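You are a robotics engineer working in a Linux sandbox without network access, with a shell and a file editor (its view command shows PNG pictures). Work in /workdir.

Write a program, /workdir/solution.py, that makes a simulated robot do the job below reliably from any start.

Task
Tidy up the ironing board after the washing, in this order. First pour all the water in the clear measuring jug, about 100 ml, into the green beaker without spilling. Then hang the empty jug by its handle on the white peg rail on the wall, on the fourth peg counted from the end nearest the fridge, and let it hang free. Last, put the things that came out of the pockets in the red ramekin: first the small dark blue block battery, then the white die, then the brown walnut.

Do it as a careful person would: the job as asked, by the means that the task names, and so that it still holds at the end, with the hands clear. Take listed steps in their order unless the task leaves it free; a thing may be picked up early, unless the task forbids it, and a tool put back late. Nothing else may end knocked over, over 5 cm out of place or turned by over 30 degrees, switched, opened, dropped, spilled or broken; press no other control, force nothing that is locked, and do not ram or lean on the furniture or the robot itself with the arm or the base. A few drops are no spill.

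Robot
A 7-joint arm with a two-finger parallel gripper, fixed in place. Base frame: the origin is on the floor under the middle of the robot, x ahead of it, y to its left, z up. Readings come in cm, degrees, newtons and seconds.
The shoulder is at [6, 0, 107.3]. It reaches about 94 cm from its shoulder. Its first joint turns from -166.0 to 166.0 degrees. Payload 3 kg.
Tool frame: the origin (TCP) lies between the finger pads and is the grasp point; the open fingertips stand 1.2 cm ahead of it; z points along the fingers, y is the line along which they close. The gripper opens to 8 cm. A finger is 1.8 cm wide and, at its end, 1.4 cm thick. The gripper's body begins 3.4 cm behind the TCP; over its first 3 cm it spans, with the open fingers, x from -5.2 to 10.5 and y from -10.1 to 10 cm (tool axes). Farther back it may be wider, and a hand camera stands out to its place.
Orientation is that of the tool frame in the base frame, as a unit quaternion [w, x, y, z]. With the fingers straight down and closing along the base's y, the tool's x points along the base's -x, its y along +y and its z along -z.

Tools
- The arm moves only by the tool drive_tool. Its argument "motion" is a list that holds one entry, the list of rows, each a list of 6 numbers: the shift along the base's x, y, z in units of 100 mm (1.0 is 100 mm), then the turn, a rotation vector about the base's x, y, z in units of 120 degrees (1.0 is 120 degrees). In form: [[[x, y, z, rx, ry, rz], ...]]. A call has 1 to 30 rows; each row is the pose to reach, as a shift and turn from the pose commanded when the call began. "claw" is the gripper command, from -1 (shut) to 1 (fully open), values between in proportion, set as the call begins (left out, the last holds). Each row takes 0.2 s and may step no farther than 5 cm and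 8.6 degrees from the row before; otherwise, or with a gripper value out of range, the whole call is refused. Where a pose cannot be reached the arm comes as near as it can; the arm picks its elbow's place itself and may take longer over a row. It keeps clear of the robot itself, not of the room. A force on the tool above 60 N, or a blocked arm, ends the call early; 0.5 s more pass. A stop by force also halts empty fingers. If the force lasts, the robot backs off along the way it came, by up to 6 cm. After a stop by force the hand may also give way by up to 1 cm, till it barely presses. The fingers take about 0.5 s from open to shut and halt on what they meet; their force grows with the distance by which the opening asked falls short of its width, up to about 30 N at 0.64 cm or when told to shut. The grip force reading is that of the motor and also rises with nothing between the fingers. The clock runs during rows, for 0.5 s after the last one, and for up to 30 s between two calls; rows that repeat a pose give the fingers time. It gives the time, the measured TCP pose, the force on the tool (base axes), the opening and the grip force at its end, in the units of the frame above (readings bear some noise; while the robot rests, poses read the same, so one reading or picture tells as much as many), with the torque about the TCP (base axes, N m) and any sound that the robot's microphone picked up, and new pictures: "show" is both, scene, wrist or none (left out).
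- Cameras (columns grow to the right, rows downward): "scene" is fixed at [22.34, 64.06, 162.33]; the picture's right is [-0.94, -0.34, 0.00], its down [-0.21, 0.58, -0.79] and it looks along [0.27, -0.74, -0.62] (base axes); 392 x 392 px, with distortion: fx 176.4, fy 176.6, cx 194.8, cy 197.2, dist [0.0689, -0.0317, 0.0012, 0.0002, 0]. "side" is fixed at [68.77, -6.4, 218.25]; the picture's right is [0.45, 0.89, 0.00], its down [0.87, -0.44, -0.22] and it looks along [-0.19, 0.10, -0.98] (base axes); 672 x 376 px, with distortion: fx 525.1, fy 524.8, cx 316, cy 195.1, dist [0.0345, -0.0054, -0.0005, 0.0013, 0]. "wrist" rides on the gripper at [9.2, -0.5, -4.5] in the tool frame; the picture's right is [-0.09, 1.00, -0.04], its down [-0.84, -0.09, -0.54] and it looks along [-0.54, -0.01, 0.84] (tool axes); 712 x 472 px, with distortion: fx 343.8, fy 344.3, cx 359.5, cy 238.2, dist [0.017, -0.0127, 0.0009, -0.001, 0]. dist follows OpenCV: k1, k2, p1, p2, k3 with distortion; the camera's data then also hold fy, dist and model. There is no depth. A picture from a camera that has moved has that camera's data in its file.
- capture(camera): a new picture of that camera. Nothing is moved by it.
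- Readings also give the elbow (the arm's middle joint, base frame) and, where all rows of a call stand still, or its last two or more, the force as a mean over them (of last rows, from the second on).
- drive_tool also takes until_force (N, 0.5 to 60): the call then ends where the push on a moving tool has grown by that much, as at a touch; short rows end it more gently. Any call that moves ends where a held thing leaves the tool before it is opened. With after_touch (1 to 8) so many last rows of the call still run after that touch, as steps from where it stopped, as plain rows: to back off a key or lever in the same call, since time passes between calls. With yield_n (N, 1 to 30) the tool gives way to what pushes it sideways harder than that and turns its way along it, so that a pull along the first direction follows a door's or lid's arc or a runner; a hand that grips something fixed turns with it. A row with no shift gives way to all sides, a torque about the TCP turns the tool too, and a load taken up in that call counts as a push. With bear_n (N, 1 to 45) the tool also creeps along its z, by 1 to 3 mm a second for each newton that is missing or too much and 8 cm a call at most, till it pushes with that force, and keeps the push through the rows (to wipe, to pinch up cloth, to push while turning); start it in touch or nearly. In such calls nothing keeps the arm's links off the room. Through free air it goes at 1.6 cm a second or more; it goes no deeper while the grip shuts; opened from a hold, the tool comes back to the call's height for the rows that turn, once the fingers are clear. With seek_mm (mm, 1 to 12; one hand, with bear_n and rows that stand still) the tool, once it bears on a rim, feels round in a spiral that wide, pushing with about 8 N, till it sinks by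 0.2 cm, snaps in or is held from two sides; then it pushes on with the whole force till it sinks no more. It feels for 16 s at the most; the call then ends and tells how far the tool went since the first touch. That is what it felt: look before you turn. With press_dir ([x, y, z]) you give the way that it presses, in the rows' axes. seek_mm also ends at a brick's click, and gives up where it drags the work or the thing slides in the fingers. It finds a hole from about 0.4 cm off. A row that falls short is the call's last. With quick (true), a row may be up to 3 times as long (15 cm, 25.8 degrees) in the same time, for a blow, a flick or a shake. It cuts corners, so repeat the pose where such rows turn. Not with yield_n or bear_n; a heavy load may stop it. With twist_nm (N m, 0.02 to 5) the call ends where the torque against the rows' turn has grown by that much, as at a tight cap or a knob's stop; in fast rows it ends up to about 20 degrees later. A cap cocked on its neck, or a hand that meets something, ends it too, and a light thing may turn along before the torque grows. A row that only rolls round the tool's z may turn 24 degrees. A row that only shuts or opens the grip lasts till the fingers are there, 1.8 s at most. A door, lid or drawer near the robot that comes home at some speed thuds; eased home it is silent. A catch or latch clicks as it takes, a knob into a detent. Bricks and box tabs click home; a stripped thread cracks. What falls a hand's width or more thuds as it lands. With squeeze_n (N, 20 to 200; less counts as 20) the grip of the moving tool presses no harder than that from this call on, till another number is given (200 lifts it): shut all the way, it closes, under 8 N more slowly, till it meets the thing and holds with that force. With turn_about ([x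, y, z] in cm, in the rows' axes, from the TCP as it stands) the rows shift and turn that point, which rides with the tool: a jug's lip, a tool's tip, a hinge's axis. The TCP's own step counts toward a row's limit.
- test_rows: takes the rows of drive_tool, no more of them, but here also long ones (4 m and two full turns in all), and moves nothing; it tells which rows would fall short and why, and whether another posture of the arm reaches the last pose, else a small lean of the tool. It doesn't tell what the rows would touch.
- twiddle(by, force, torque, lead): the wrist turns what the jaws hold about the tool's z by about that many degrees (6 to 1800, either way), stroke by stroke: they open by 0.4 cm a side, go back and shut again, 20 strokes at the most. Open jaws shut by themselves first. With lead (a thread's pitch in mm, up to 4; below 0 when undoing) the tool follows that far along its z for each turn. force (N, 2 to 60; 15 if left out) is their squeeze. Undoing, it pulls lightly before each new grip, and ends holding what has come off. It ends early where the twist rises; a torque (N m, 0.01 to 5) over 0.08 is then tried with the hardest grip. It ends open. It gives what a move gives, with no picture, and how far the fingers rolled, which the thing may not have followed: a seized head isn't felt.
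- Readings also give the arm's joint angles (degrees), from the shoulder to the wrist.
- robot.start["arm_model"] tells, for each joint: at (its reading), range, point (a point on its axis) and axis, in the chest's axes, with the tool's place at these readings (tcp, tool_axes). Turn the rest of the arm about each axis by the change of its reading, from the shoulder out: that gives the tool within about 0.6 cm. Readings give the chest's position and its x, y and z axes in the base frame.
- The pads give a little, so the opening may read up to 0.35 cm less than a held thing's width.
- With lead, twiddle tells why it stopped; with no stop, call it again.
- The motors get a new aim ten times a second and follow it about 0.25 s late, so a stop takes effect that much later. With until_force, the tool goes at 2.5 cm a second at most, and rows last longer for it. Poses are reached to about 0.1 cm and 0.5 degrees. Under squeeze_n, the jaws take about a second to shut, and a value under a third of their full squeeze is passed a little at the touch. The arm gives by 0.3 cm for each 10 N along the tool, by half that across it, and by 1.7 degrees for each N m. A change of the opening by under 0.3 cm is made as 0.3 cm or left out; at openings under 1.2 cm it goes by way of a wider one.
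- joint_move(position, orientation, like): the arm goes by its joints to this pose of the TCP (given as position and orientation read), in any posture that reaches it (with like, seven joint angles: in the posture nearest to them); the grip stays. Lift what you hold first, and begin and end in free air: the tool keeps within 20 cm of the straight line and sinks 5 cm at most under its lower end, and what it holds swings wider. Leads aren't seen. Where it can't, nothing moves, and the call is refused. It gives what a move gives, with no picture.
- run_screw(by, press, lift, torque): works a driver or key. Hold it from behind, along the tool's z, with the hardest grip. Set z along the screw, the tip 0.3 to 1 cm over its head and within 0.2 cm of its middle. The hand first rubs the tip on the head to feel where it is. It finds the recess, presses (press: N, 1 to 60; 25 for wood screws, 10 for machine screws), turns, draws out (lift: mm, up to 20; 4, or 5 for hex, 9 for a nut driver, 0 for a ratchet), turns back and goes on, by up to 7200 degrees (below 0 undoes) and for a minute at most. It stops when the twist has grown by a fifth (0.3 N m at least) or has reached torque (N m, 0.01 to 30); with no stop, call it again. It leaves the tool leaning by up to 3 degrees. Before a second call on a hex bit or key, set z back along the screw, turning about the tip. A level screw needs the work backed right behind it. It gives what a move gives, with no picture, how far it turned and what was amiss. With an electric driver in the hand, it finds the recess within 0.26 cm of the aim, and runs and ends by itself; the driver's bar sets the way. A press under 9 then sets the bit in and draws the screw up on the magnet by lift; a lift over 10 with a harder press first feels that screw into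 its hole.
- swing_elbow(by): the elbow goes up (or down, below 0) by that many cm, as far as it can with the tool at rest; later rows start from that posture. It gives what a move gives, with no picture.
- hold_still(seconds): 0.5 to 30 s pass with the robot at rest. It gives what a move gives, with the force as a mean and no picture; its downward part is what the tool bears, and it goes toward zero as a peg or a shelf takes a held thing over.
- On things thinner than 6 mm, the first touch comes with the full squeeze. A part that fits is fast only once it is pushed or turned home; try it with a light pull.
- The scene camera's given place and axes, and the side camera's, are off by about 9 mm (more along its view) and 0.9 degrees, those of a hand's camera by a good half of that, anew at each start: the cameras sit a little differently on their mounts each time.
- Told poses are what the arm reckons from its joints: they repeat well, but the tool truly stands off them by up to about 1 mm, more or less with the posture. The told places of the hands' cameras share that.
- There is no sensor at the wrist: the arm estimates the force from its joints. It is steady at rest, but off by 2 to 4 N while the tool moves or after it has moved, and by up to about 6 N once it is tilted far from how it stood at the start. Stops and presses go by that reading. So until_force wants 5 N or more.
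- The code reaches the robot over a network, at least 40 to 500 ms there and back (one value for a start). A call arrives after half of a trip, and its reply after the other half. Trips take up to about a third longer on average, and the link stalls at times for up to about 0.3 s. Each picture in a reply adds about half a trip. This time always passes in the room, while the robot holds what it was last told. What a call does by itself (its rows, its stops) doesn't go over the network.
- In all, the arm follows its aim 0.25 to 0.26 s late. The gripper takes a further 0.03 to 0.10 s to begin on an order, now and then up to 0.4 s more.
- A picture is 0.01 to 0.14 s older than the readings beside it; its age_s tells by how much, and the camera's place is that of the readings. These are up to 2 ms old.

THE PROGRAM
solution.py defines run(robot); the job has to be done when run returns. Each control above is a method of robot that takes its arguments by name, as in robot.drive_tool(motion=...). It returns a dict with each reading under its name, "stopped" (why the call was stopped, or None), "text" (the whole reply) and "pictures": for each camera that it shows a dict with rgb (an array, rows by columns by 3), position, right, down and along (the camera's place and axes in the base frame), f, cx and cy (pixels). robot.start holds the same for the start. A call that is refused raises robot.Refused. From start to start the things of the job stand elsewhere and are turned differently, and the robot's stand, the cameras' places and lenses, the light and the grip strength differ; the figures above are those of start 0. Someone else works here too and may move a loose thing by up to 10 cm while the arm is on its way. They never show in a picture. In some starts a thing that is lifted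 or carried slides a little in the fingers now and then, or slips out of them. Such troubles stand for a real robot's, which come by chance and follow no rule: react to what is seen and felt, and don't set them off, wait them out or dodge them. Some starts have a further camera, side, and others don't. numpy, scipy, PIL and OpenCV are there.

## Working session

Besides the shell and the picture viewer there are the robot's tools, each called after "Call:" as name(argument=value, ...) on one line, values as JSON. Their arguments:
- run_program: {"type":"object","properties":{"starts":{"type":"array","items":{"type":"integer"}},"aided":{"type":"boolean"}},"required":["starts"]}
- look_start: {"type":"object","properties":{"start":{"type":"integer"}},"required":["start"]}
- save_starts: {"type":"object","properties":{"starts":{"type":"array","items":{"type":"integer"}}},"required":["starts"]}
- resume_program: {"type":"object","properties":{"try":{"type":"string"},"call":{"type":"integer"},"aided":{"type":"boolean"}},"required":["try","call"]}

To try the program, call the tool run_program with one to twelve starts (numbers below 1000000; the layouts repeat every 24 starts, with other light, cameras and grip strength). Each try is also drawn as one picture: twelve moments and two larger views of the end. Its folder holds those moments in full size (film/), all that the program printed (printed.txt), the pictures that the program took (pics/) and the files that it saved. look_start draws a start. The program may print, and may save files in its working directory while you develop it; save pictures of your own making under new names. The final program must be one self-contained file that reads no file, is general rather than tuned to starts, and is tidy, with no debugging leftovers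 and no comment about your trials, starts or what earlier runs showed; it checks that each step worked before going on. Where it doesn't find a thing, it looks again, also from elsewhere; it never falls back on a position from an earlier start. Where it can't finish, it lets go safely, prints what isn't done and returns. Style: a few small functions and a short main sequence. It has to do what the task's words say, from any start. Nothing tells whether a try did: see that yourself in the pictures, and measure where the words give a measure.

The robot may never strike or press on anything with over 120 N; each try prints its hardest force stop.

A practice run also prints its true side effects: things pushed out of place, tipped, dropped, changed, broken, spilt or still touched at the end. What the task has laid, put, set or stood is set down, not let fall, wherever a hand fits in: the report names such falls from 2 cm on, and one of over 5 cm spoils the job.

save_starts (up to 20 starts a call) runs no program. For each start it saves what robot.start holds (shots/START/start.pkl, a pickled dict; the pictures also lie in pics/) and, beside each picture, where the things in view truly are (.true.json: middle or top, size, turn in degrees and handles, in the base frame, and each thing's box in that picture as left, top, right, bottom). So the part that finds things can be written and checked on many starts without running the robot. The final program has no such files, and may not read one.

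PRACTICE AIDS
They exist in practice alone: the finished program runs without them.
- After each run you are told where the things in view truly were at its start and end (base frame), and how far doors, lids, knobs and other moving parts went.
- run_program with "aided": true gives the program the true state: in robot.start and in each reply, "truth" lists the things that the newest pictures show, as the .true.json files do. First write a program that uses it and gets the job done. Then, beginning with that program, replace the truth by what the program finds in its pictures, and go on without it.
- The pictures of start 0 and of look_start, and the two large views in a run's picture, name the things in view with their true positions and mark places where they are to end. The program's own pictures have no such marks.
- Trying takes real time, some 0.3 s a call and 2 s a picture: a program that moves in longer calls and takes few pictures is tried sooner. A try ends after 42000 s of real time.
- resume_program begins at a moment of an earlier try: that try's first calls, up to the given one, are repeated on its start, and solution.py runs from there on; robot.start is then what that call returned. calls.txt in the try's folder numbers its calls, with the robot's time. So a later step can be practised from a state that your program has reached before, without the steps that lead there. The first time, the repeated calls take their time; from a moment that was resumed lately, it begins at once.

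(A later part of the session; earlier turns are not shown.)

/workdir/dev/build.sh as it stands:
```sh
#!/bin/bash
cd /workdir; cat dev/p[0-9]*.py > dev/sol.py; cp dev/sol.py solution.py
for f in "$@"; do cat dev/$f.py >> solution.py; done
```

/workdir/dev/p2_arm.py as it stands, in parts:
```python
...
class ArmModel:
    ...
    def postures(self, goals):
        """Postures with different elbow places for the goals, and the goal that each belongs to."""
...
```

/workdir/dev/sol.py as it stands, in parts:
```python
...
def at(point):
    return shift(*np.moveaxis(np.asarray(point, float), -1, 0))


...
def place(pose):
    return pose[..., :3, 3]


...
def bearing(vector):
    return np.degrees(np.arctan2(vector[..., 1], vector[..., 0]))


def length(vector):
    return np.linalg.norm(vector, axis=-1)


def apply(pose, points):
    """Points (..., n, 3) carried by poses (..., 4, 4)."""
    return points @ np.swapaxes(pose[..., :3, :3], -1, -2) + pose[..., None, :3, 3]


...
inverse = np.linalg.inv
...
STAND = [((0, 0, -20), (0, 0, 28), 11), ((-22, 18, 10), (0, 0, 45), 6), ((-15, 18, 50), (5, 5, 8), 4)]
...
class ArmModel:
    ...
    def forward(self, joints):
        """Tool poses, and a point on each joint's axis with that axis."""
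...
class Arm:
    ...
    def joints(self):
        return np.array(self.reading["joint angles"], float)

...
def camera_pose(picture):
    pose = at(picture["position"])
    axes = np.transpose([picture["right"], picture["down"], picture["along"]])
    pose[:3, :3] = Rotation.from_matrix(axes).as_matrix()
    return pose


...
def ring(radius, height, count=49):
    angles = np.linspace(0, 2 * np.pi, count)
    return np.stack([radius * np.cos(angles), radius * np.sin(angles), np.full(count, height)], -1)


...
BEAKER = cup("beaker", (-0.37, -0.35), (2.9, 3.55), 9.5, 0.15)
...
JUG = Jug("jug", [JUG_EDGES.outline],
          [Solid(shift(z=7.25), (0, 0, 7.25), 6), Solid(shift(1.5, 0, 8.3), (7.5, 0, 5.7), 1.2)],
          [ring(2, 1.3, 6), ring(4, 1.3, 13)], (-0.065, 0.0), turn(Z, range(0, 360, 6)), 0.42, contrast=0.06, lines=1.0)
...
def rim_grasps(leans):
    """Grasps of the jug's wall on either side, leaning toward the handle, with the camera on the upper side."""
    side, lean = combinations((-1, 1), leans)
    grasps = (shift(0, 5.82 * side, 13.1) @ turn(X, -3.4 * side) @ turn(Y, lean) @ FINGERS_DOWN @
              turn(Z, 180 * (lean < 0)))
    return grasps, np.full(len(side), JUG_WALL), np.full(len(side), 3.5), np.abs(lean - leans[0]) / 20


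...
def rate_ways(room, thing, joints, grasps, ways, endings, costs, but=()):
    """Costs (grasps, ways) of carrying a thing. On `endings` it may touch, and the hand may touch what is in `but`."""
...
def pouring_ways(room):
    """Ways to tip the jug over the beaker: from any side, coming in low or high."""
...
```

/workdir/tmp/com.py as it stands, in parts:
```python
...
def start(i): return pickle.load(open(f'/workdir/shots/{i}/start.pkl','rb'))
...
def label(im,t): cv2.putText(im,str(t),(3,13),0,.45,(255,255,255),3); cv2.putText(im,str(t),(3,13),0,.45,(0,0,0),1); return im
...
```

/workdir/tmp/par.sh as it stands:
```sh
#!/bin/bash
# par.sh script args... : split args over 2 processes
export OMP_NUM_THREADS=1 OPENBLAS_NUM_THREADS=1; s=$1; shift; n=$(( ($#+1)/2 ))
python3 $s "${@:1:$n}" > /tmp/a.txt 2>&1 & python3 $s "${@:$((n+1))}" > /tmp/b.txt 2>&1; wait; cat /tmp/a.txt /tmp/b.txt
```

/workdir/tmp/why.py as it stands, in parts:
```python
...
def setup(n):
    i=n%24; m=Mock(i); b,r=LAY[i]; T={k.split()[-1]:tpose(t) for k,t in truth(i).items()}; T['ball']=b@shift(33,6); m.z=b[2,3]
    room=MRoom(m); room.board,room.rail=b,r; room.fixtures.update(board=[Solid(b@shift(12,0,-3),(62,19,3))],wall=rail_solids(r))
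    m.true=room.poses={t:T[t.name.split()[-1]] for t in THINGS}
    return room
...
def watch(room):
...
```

```bash
cd /workdir && cat > tmp/ov.py <<'EOF'
from why import *
def proj(pic,P):
    K=np.array([[pic['f'],0,pic['cx']],[0,pic['fy'],pic['cy']],[0,0,1]]); c=apply(inverse(camera_pose(pic)),np.asarray(P,float))
    return cv2.projectPoints(c,np.zeros(3),np.zeros(3),K,np.array(pic['dist'],float))[0][:,0],c[:,2]
ims=[]
for n,cam in ((1,'scene'),(1,'side'),(7,'scene'),(7,'side'),(15,'scene'),(15,'side')):
    room=setup(n); M=room.arm.model; pic=start(n)['pictures'][cam]; k=1.7 if cam=='scene' else 1.3
    im=cv2.resize(np.asarray(pic['rgb'],np.uint8),None,fx=k,fy=k,interpolation=cv2.INTER_CUBIC); im=(255*(im/255.)**.6).astype(np.uint8)
    pose, points, axes = M.forward(room.arm.joints[None])
    elbow, wrist, bulge = points[:, 3], points[:, 5], 7 * axes[:, 5]
    links = np.stack([wrist, wrist + bulge, wrist + bulge - 12 * axes[:, 4], wrist - 24 * axes[:, 4], elbow], 1)[0]
    px,d=proj(pic,links)
    for p,dd,r in zip(px,d,(7,7,6,8,11)): cv2.circle(im,tuple((p*k).astype(int).tolist()),int(k*r*pic['f']/dd),(255,255,0),1)
    for s in M.stand:
        for z in (-1,1):
            R=ring(s.radius,z*s.half_size[2]); R[:,:2]+=np.sign(R[:,:2])*s.half_size[:2]
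            cv2.polylines(im,[(proj(pic,apply(s.pose,R))[0]*k).astype(np.int32)],True,(255,0,255),1)
    c=np.zeros((670,880,3),np.uint8); c[:min(670,im.shape[0]),:min(880,im.shape[1])]=im[:670,:880]; ims.append(c)
cv2.imwrite('tmp/o.png',np.vstack([np.hstack(ims[i:i+2]) for i in (0,2,4)])[...,::-1])
EOF
python3 tmp/ov.py
```

```text
(no output)
```

View /workdir/tmp/o.png

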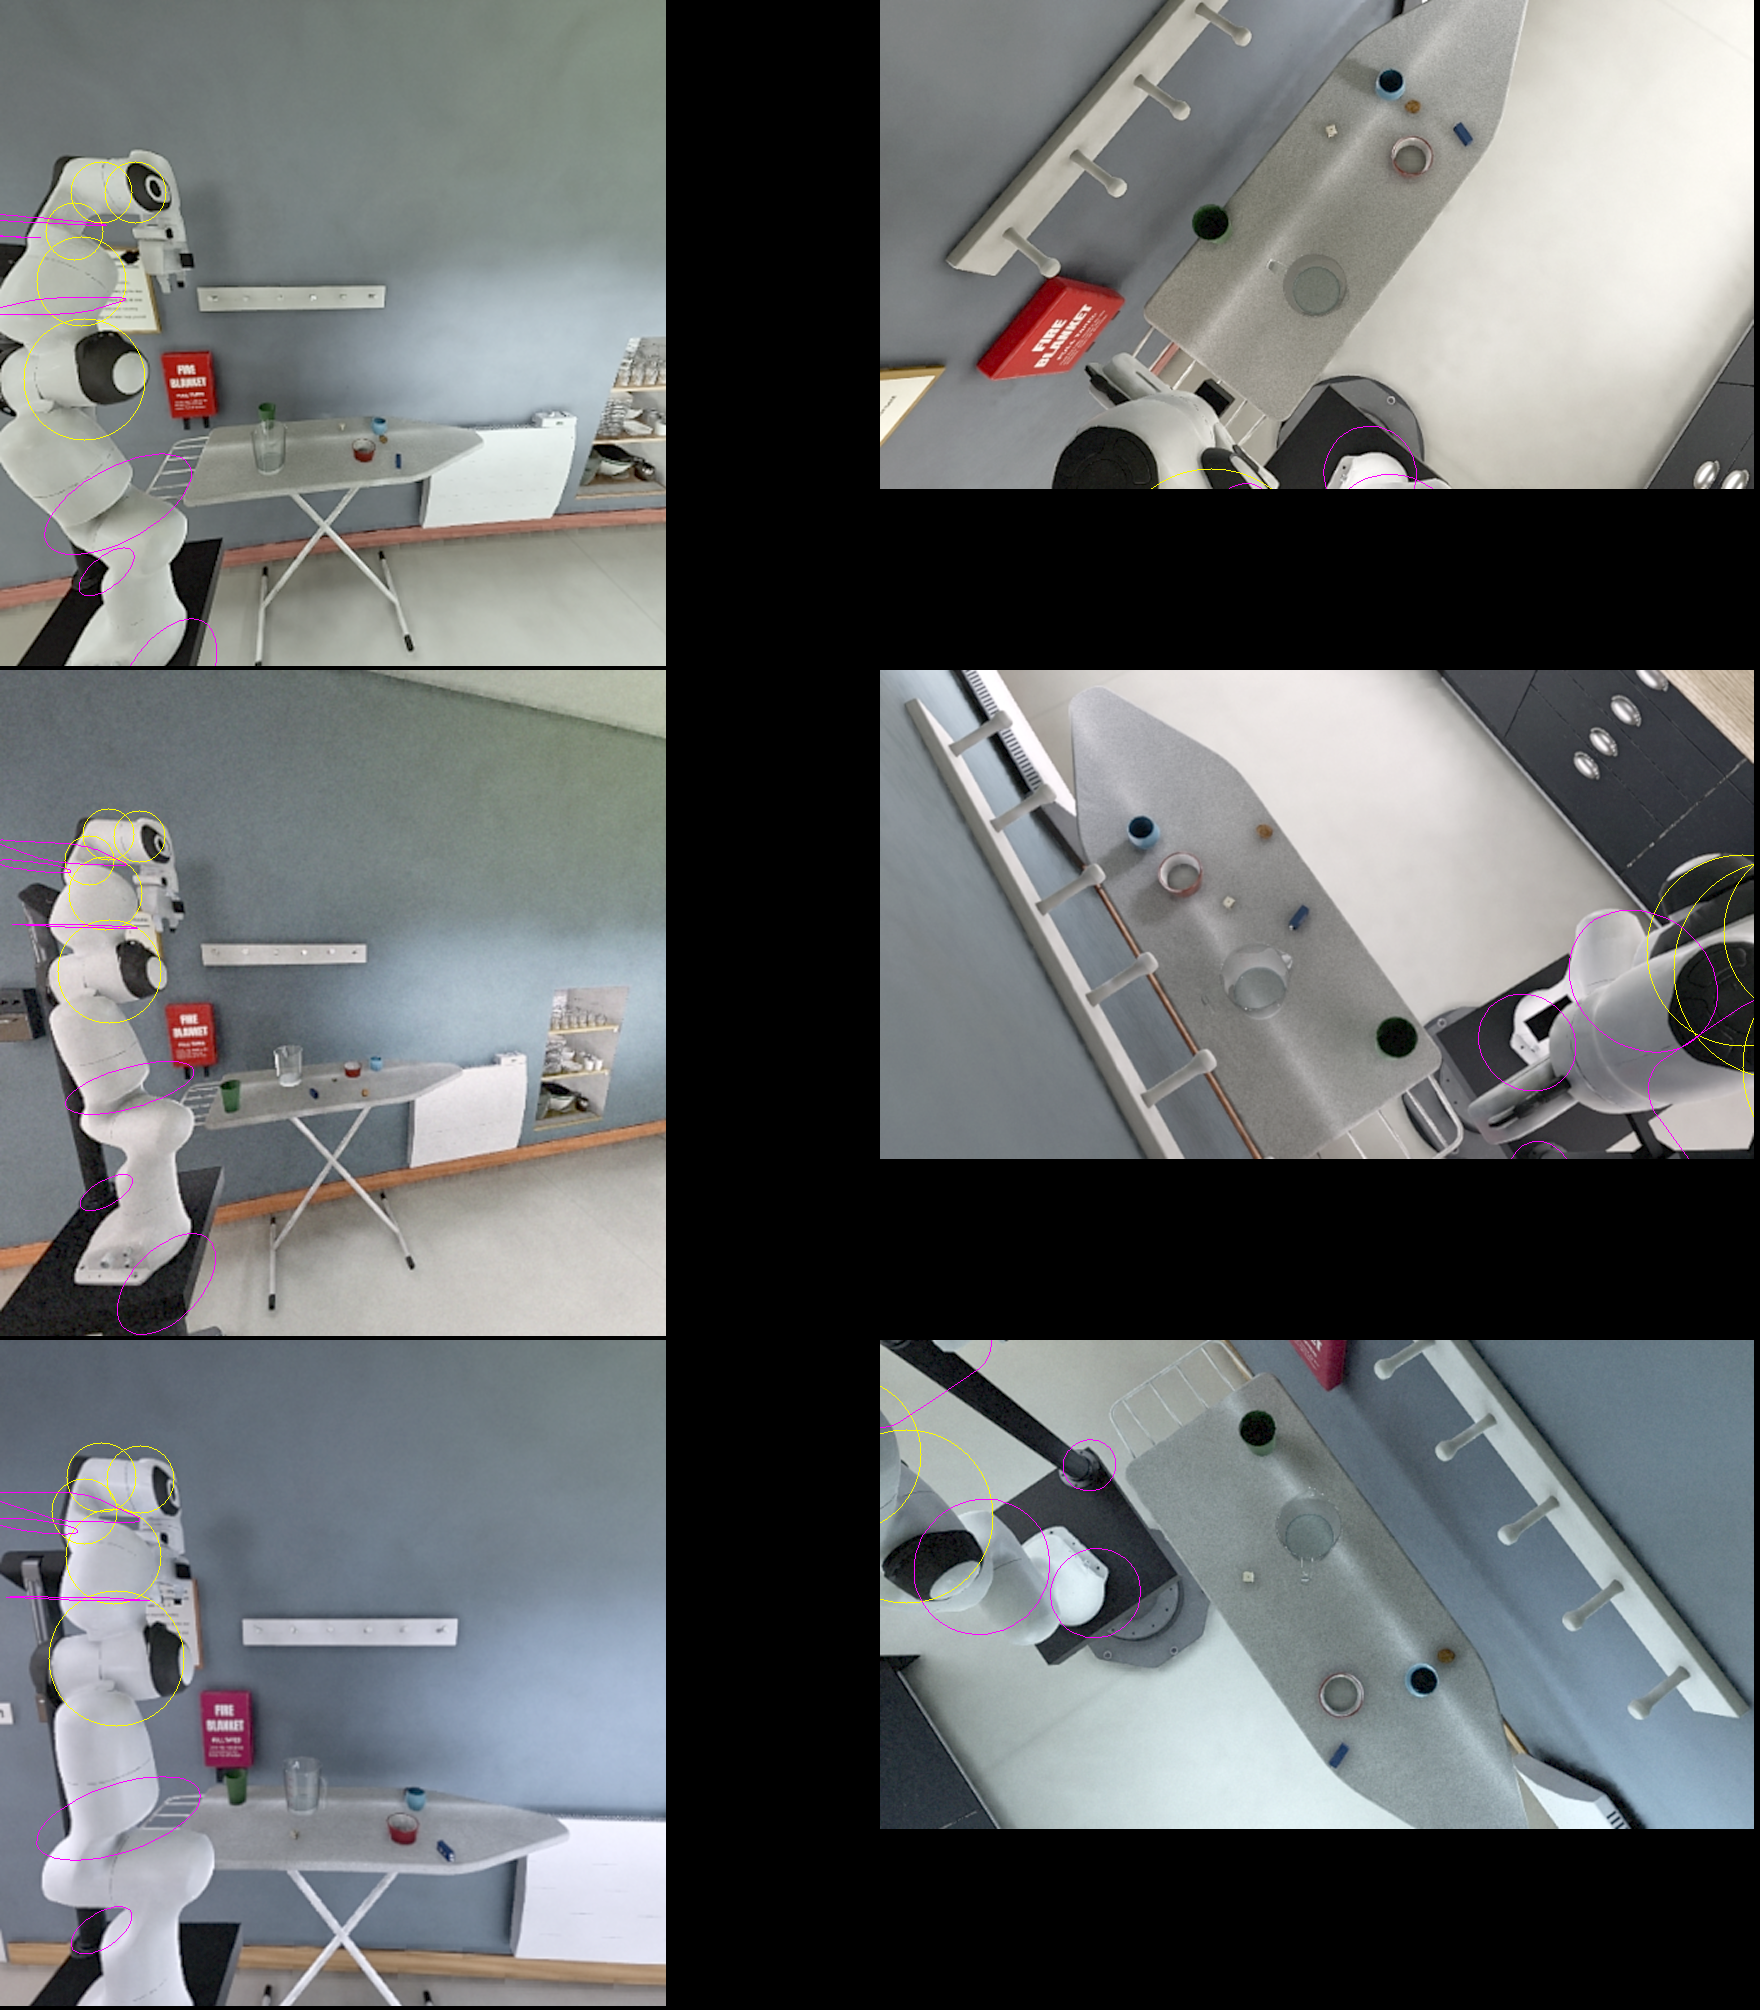

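```bash
cd /workdir
cat > tmp/ov.py <<'EOF'
from why import *
def proj(pic,P):
    K=np.array([[pic['f'],0,pic['cx']],[0,pic['fy'],pic['cy']],[0,0,1]]); c=apply(inverse(camera_pose(pic)),np.asarray(P,float))
    return cv2.projectPoints(c,np.zeros(3),np.zeros(3),K,np.array(pic['dist'],float))[0][:,0],c[:,2]
if __name__=='__main__':
  ims=[]
  for n in range(40):
    s=start(n); sh=np.array(s['chest position'])+(6,0,0)
    for cam,pic in s['pictures'].items():
        if cam=='wrist': continue
        c=sh+(-18,18,46); (p,),(d,)=proj(pic,[c]); h,w=pic['rgb'].shape[:2]; v=apply(inverse(camera_pose(pic)),c[None])[0]
        if d>0 and length(v[:2])/d<1.4 and 12<p[0]<w-12 and 12<p[1]<h-12:
            r=pic['f']*20/d; k=150/r; o=p-r
            im=cv2.warpAffine(np.asarray(pic['rgb'],np.uint8),np.array([[k,0,-k*o[0]],[0,k,-k*o[1]]]),(300,300),flags=cv2.INTER_CUBIC); im=(255*(im/255.)**.6).astype(np.uint8)
            for m,hs,rad in STAND[2:]:
                for z in (-1,1):
                    R=ring(rad,z*hs[2]); R[:,:2]+=np.sign(R[:,:2])*hs[:2]
                    cv2.polylines(im,[((proj(pic,R+sh+m)[0]-o)*k).astype(np.int32)],True,(255,0,255),1)
            ims.append(label(im,f"{n} {cam} {np.round(pic['position']-sh)}"))
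  print(len(ims)); ims=ims[:16]; ims+=[ims[0]*0]*(-len(ims)%4)
  cv2.imwrite('tmp/o.png',np.vstack([np.hstack(ims[i:i+4]) for i in range(0,len(ims),4)])[...,::-1])
EOF
python3 tmp/ov.py
```

```text
30
```

View /workdir/tmp/o.png

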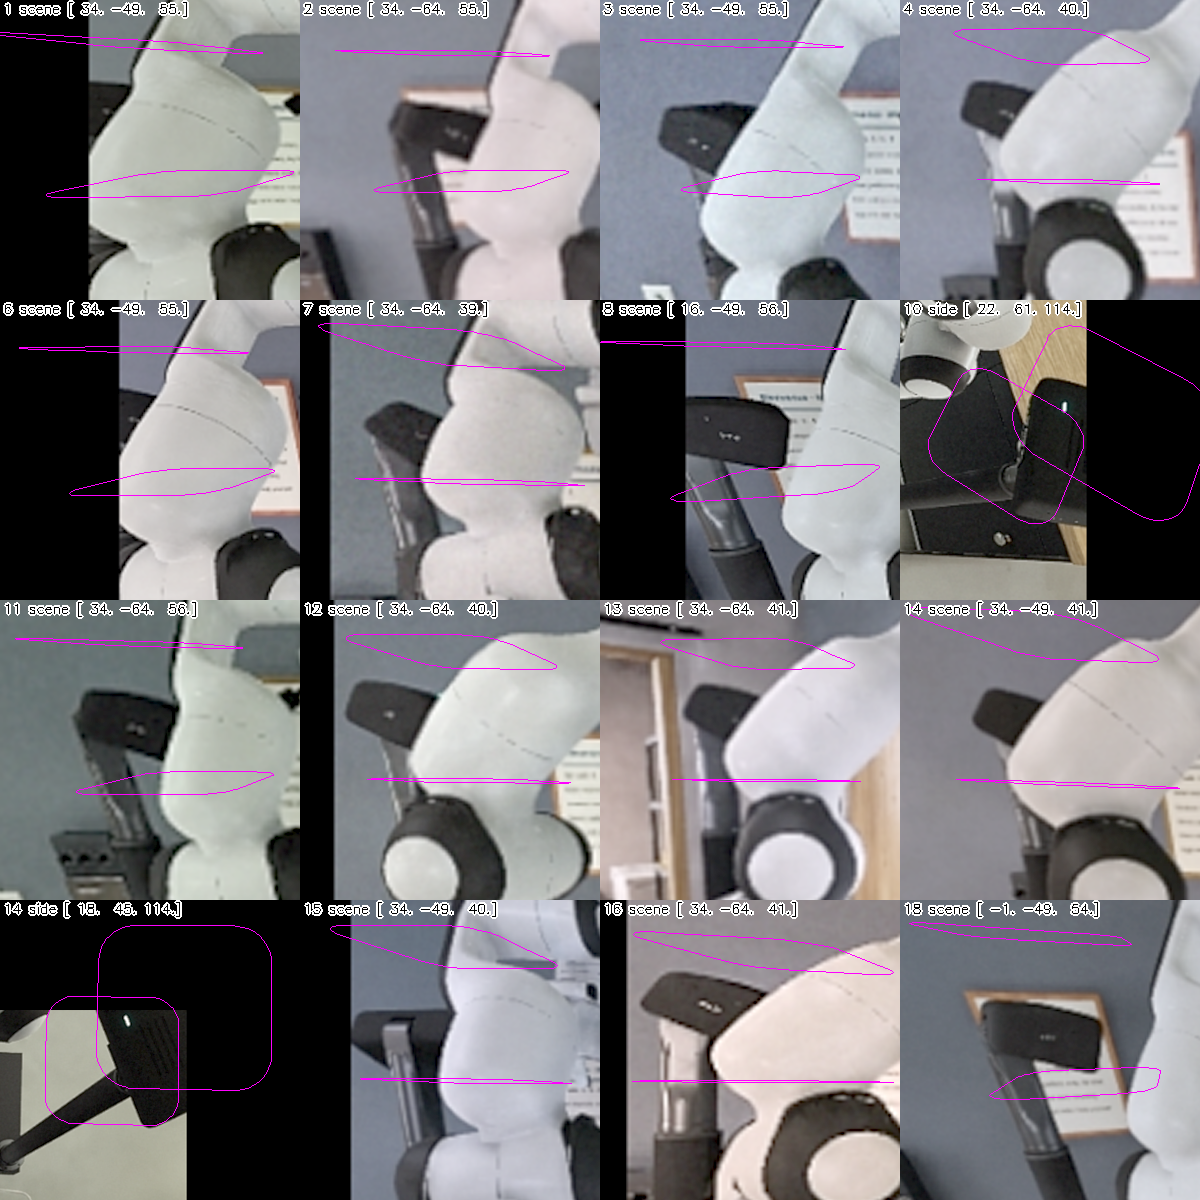

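```bash
cd /workdir && sed -i 's/^STAND = .*/STAND = [((0, 0, -20), (0, 0, 28), 11), ((-22, 18, 5), (0, 0, 40), 5), ((-21, 20, 47.5), (0, 0, 5), 10.5)]/' dev/p2_arm.py && dev/build.sh && cat > tmp/t20.py <<'EOF'
from why import *
for n in map(int,sys.argv[1:]):
    room=setup(n); M=room.arm.model; ways,ends,c=pouring_ways(room); G=rim_grasps((30,))[0]; b=inverse(room.board)
    print(n,'sh',place(b@at(M.shoulder)).round(),'beaker',place(b@room.poses[BEAKER]).round(),'brg',bearing(place(room.poses[BEAKER])-M.shoulder).round(),'jugyaw',bearing(room.poses[JUG][:3,0]).round())
    for g in G:
        idx,q=M.postures(ways[0][1::2]@g); out=np.full(24,np.inf)
        for k,qq in zip(idx,q):
            s=slice(2*k+1,2*k+2); out[k]=min(out[k],rate_ways(room,JUG,qq[None],g[None],[w[s] for w in ways],[w[s] for w in ends],c[s])[0,0])
        print('   ',' '.join('  .' if not np.isfinite(o) else f'{o:3.0f}' for o in out))
EOF
tmp/par.sh tmp/t20.py 0 6 14 21 22 3 1 7 11 15
```

```text
0 sh [-18. -45.  20.] beaker [-32.   6.   0.] brg 56.0 jugyaw 41.0
      .   .   .   .   .   .   .   .   .   .   .   .   .   .   .   .   .   .   .   .   .   .   .   .
      .   .   .   .   .   .   4   3   3   3   2   4   .   .   .   .   .   .   .   .   .   .   .   .
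6 sh [-14. -50.  20.] beaker [-17.  -5.   0.] brg 98.0 jugyaw -158.0
      .   .   .   .   .   .   .   .   .   .   6   3   .   .   .   .   .   .   .   .   .   .   .   .
      .   .   .   .   .   .   .   .   .   .   .   .   .   .   .   .   .   .   .   .   .   .   .   .
14 sh [-27. -42.  18.] beaker [-29.  12.   0.] brg 92.0 jugyaw -155.0
      .   .   .   .   .   .   .   .   .   .   .   .   .   .   .   .   .   .   .   .   .   .   .   .
      .   .   .   .   .   .   .   .   .   .   .   .   .   .   .   .   .   .   .   .   .   .   .   .
21 sh [-29. -41.  20.] beaker [-25.  12.   0.] brg 82.0 jugyaw -13.0
      .   .   .   .   .   .   .   .   .   .   .   .   .   .   .   .   .   .   .   .   .   .   .   .
      .   .   .   .   .   .   .   .   .   .   .   4   .   .   4   .   .   .   .   .   .   .   .   .
22 sh [ 25. -57.  19.] beaker [-23.  -7.   0.] brg 94.0 jugyaw -44.0
      .   .   .   .   .   .   .   .   .   .   .   .   .   .   .   .   .   .   .   .   .   .   .   .
      .   .   .   .   .   .   .   .   .   .   .   .   3   3   4   .   .   .   .   .   .   .   .   .
3 sh [-39. -33.  20.] beaker [-32.  -4.   0.] brg 80.0 jugyaw 81.0
      .   .   .   .   .   .   .   .   .   .   .   .   .   .   .   .   .   .   .   .   .   .   .   .
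      .   .   .   .   .   .   .   .   .   .   .   .   .   .   .   .   .   .   .   .   .   .   .   .
1 sh [-36. -43.  20.] beaker [-13.  16.   0.] brg 71.0 jugyaw 104.0
      .   .   .   .   .   .   .   .   .   .   .   .   .   .   .   .   .   .   .   .   .   .   .   .
      .   .   .   .   .   .   .   .   .   .   .   .   5   3   .   .   .   .   .   .   .   .   .   .
7 sh [-43. -44.  20.] beaker [-29. -11.   0.] brg 70.0 jugyaw 83.0
      .   .   .   .   .   .   .   .   4   3   3   3   .   .   .   .   .   .   .   .   .   .   .   .
      .   .   .   .   .   .   .   .   .   .   .   .   .   .   .   .   .   .   .   .   .   .   .   .
11 sh [-25. -43.  19.] beaker [-25.  -1.   0.] brg 91.0 jugyaw 6.0
      .   .   .   .   .   .   .   .   .   .   .   .   .   .   .   .   .   .   .   .   .   .   .   .
      .   .   .   .   .   .   .   .   .   .   .   .   .   .   .   .   .   .   .   .   .   .   .   .
15 sh [-24. -43.  19.] beaker [-24.  10.   0.] brg 89.0 jugyaw -39.0
      .   .   .   .   .   .   .   .   .   .   .   .   .   .   .   .   .   .   .   .   .   .   .   .
      .   .   .   .   .   .   .   .   .   .   3   5   .   .   .   .   .   .   .   .   .   .   .   .
```

```bash
cd /workdir && cat > tmp/t21.py <<'EOF'
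from why import *
for n in map(int,sys.argv[1:]):
    room=setup(n); M=room.arm.model; ways,ends,c=pouring_ways(room); G=rim_grasps((30,))[0]; b=inverse(room.board); C=watch(room)
    for g in G:
      for k in (0,3,6,9,12,15):
        C.clear(); s=slice(2*k+1,2*k+2); idx,q=M.postures(ways[0][s]@g); C.clear()
        o=[rate_ways(room,JUG,qq[None],g[None],[w[s] for w in ways],[w[s] for w in ends],c[s])[0,0] for qq in q]
        print(n,k*15,np.round(o,1),{k:v for k,v in C.items() if v},M.postures(ends[-1][s]@g)[1][1:2].round())
EOF
tmp/par.sh tmp/t21.py 11 14
```

```text
11 0 [inf inf inf] {('stand1', 'link3'): 1, ('stand1', 'link2'): 1, 'J7': 1} [[ 101.  -13.   18.  146.  -56.   90. -223.]]
11 45 [inf inf inf] {('stand1', 'link2'): 1, 'J4': 2} [[ 36. -69.  61. 176. -37.  -8.  93.]]
11 90 [inf inf inf] {('wall13', 'hand21'): 3} [[164. -58. -72. 172.  28. -56. -68.]]
11 135 [inf inf inf] {('wall13', 'hand21'): 2, ('stand1', 'link4'): 1} [[  71.  -15.   -2.  150.   89.   61. -132.]]
11 180 [inf inf inf] {('stand1', 'link3'): 2, 'J1': 1} [[  62.    7.    8.  124.   59.   93. -136.]]
11 225 [inf inf inf] {('stand1', 'link1'): 2, 'J1': 1} [[  68.   23.   14.   99.   33.  118. -146.]]
11 0 [inf inf inf] {'J7': 3} [[ 110.    7.    2.  123.  -59.   95. -223.]]
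11 45 [inf inf inf] {('wall12', 'hand21'): 3} [[ 89. -15.  22. 149. -86.  57. 131.]]
11 90 [inf inf inf] {('wall13', 'hand21'): 3} [[ 87.  -8.  25. 171.  27. -54.  -4.]]
11 135 [inf inf inf] {('stand1', 'link2'): 2, 'J1': 1} [[  96.  -38.  -10.  168.  102.   38. -130.]]
11 180 [inf inf inf] {('stand1', 'link2'): 2, 'J1': 1} [[  64.  -14.   -2.  147.   59.   92. -138.]]
11 225 [inf inf inf] {'J4': 2, 'J1': 1} [[  59.   11.   10.  115.   28.  118. -153.]]
14 0 [inf inf inf] {('stand1', 'link3'): 1, 'J7': 2} [[110.   4.   4. 125. -62.  93. 134.]]
14 45 [inf inf inf] {('wall13', 'hand21'): 3} [[  68.  -16.   27.  147. -101.   40.  132.]]
14 90 [] {} [[  92.   -9.   -5.  137.  162.   19. -167.]]
14 135 [] {} [[  68.    2.    8.  130.   93.   56. -128.]]
14 180 [inf inf inf] {('wall13', 'hand16'): 2, ('stand1', 'link4'): 1} [[  61.   23.   16.  101.   59.   90. -126.]]
14 225 [inf inf inf] {('stand1', 'link2'): 2, 'J1': 1} [[  70.   47.   20.   62.   33.  126. -131.]]
14 0 [inf inf inf] {('wall13', 'hand12'): 3} [[120.  25. -12.  97. -57.  94. 127.]]
14 45 [] {} [[109.   3.  -1. 128. -89.  60. 128.]]
14 90 [] {} [[ 87.   7.  22. 150.  29. -49. -14.]]
14 135 [inf inf inf] {('wall14', 'load'): 2, ('stand1', 'link4'): 1} [[  92.  -15.   -2.  148.  110.   41. -133.]]
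14 180 [inf inf inf] {('stand1', 'link2'): 2, 'J1': 1} [[  65.    2.    6.  129.   65.   88. -133.]]
14 225 [inf inf inf] {('stand1', 'link2'): 1, ('stand1', 'link1'): 1, 'J1': 1} [[  61.   29.   16.   89.   32.  121. -141.]]
```

```bash
cd /workdir && df -h . | tail -1; du -sh runs; ls runs/010_start1 runs/010_start1/pics | head -30; head -c 700 runs/010_start1/pics/$(ls runs/010_start1/pics | grep 'wrist.json' | sed -n 2p); head -12 runs/010_start1/calls.txt | cut -c1-200
```

```text
/dev/vda        252G  2.3G   79G   3% /
717M	runs
runs/010_start1:
cal10.npy
cal30.npy
cal7.npy
calls.txt
film
film.png
log.pkl
log.txt
pics
printed.txt
solution.py

runs/010_start1/pics:
000_scene.json
000_scene.png
000_side.json
000_side.png
000_wrist.json
000_wrist.png
003_wrist.json
003_wrist.png
007_wrist.json
007_wrist.png
012_wrist.json
012_wrist.png
014_wrist.json
014_wrist.png
018_wrist.json
018_wrist.png
{"position": [29.91, 2.09, 145.6], "right": [-0.0861, 0.9963, -0.0035], "down": [0.88, 0.0776, 0.4686], "along": [0.4671, 0.0372, -0.8833], "f": 326.8, "cx": 347.2, "cy": 229.1, "fy": 327.0, "dist": [0.0337, -0.012, -0.0003, -0.0004, 0], "model": "radial", "age_s": 0.037}1 1.9 s joint_move
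2 3.9 s joint_move
3 4.2 s capture
4 6.1 s joint_move
5 7.7 s joint_move
6 8.0 s capture
7 10.0 s joint_move
8 13.1 s drive_tool
9 13.4 s capture
10 17.5 s joint_move
11 17.9 s capture
12 20.3 s joint_move
```

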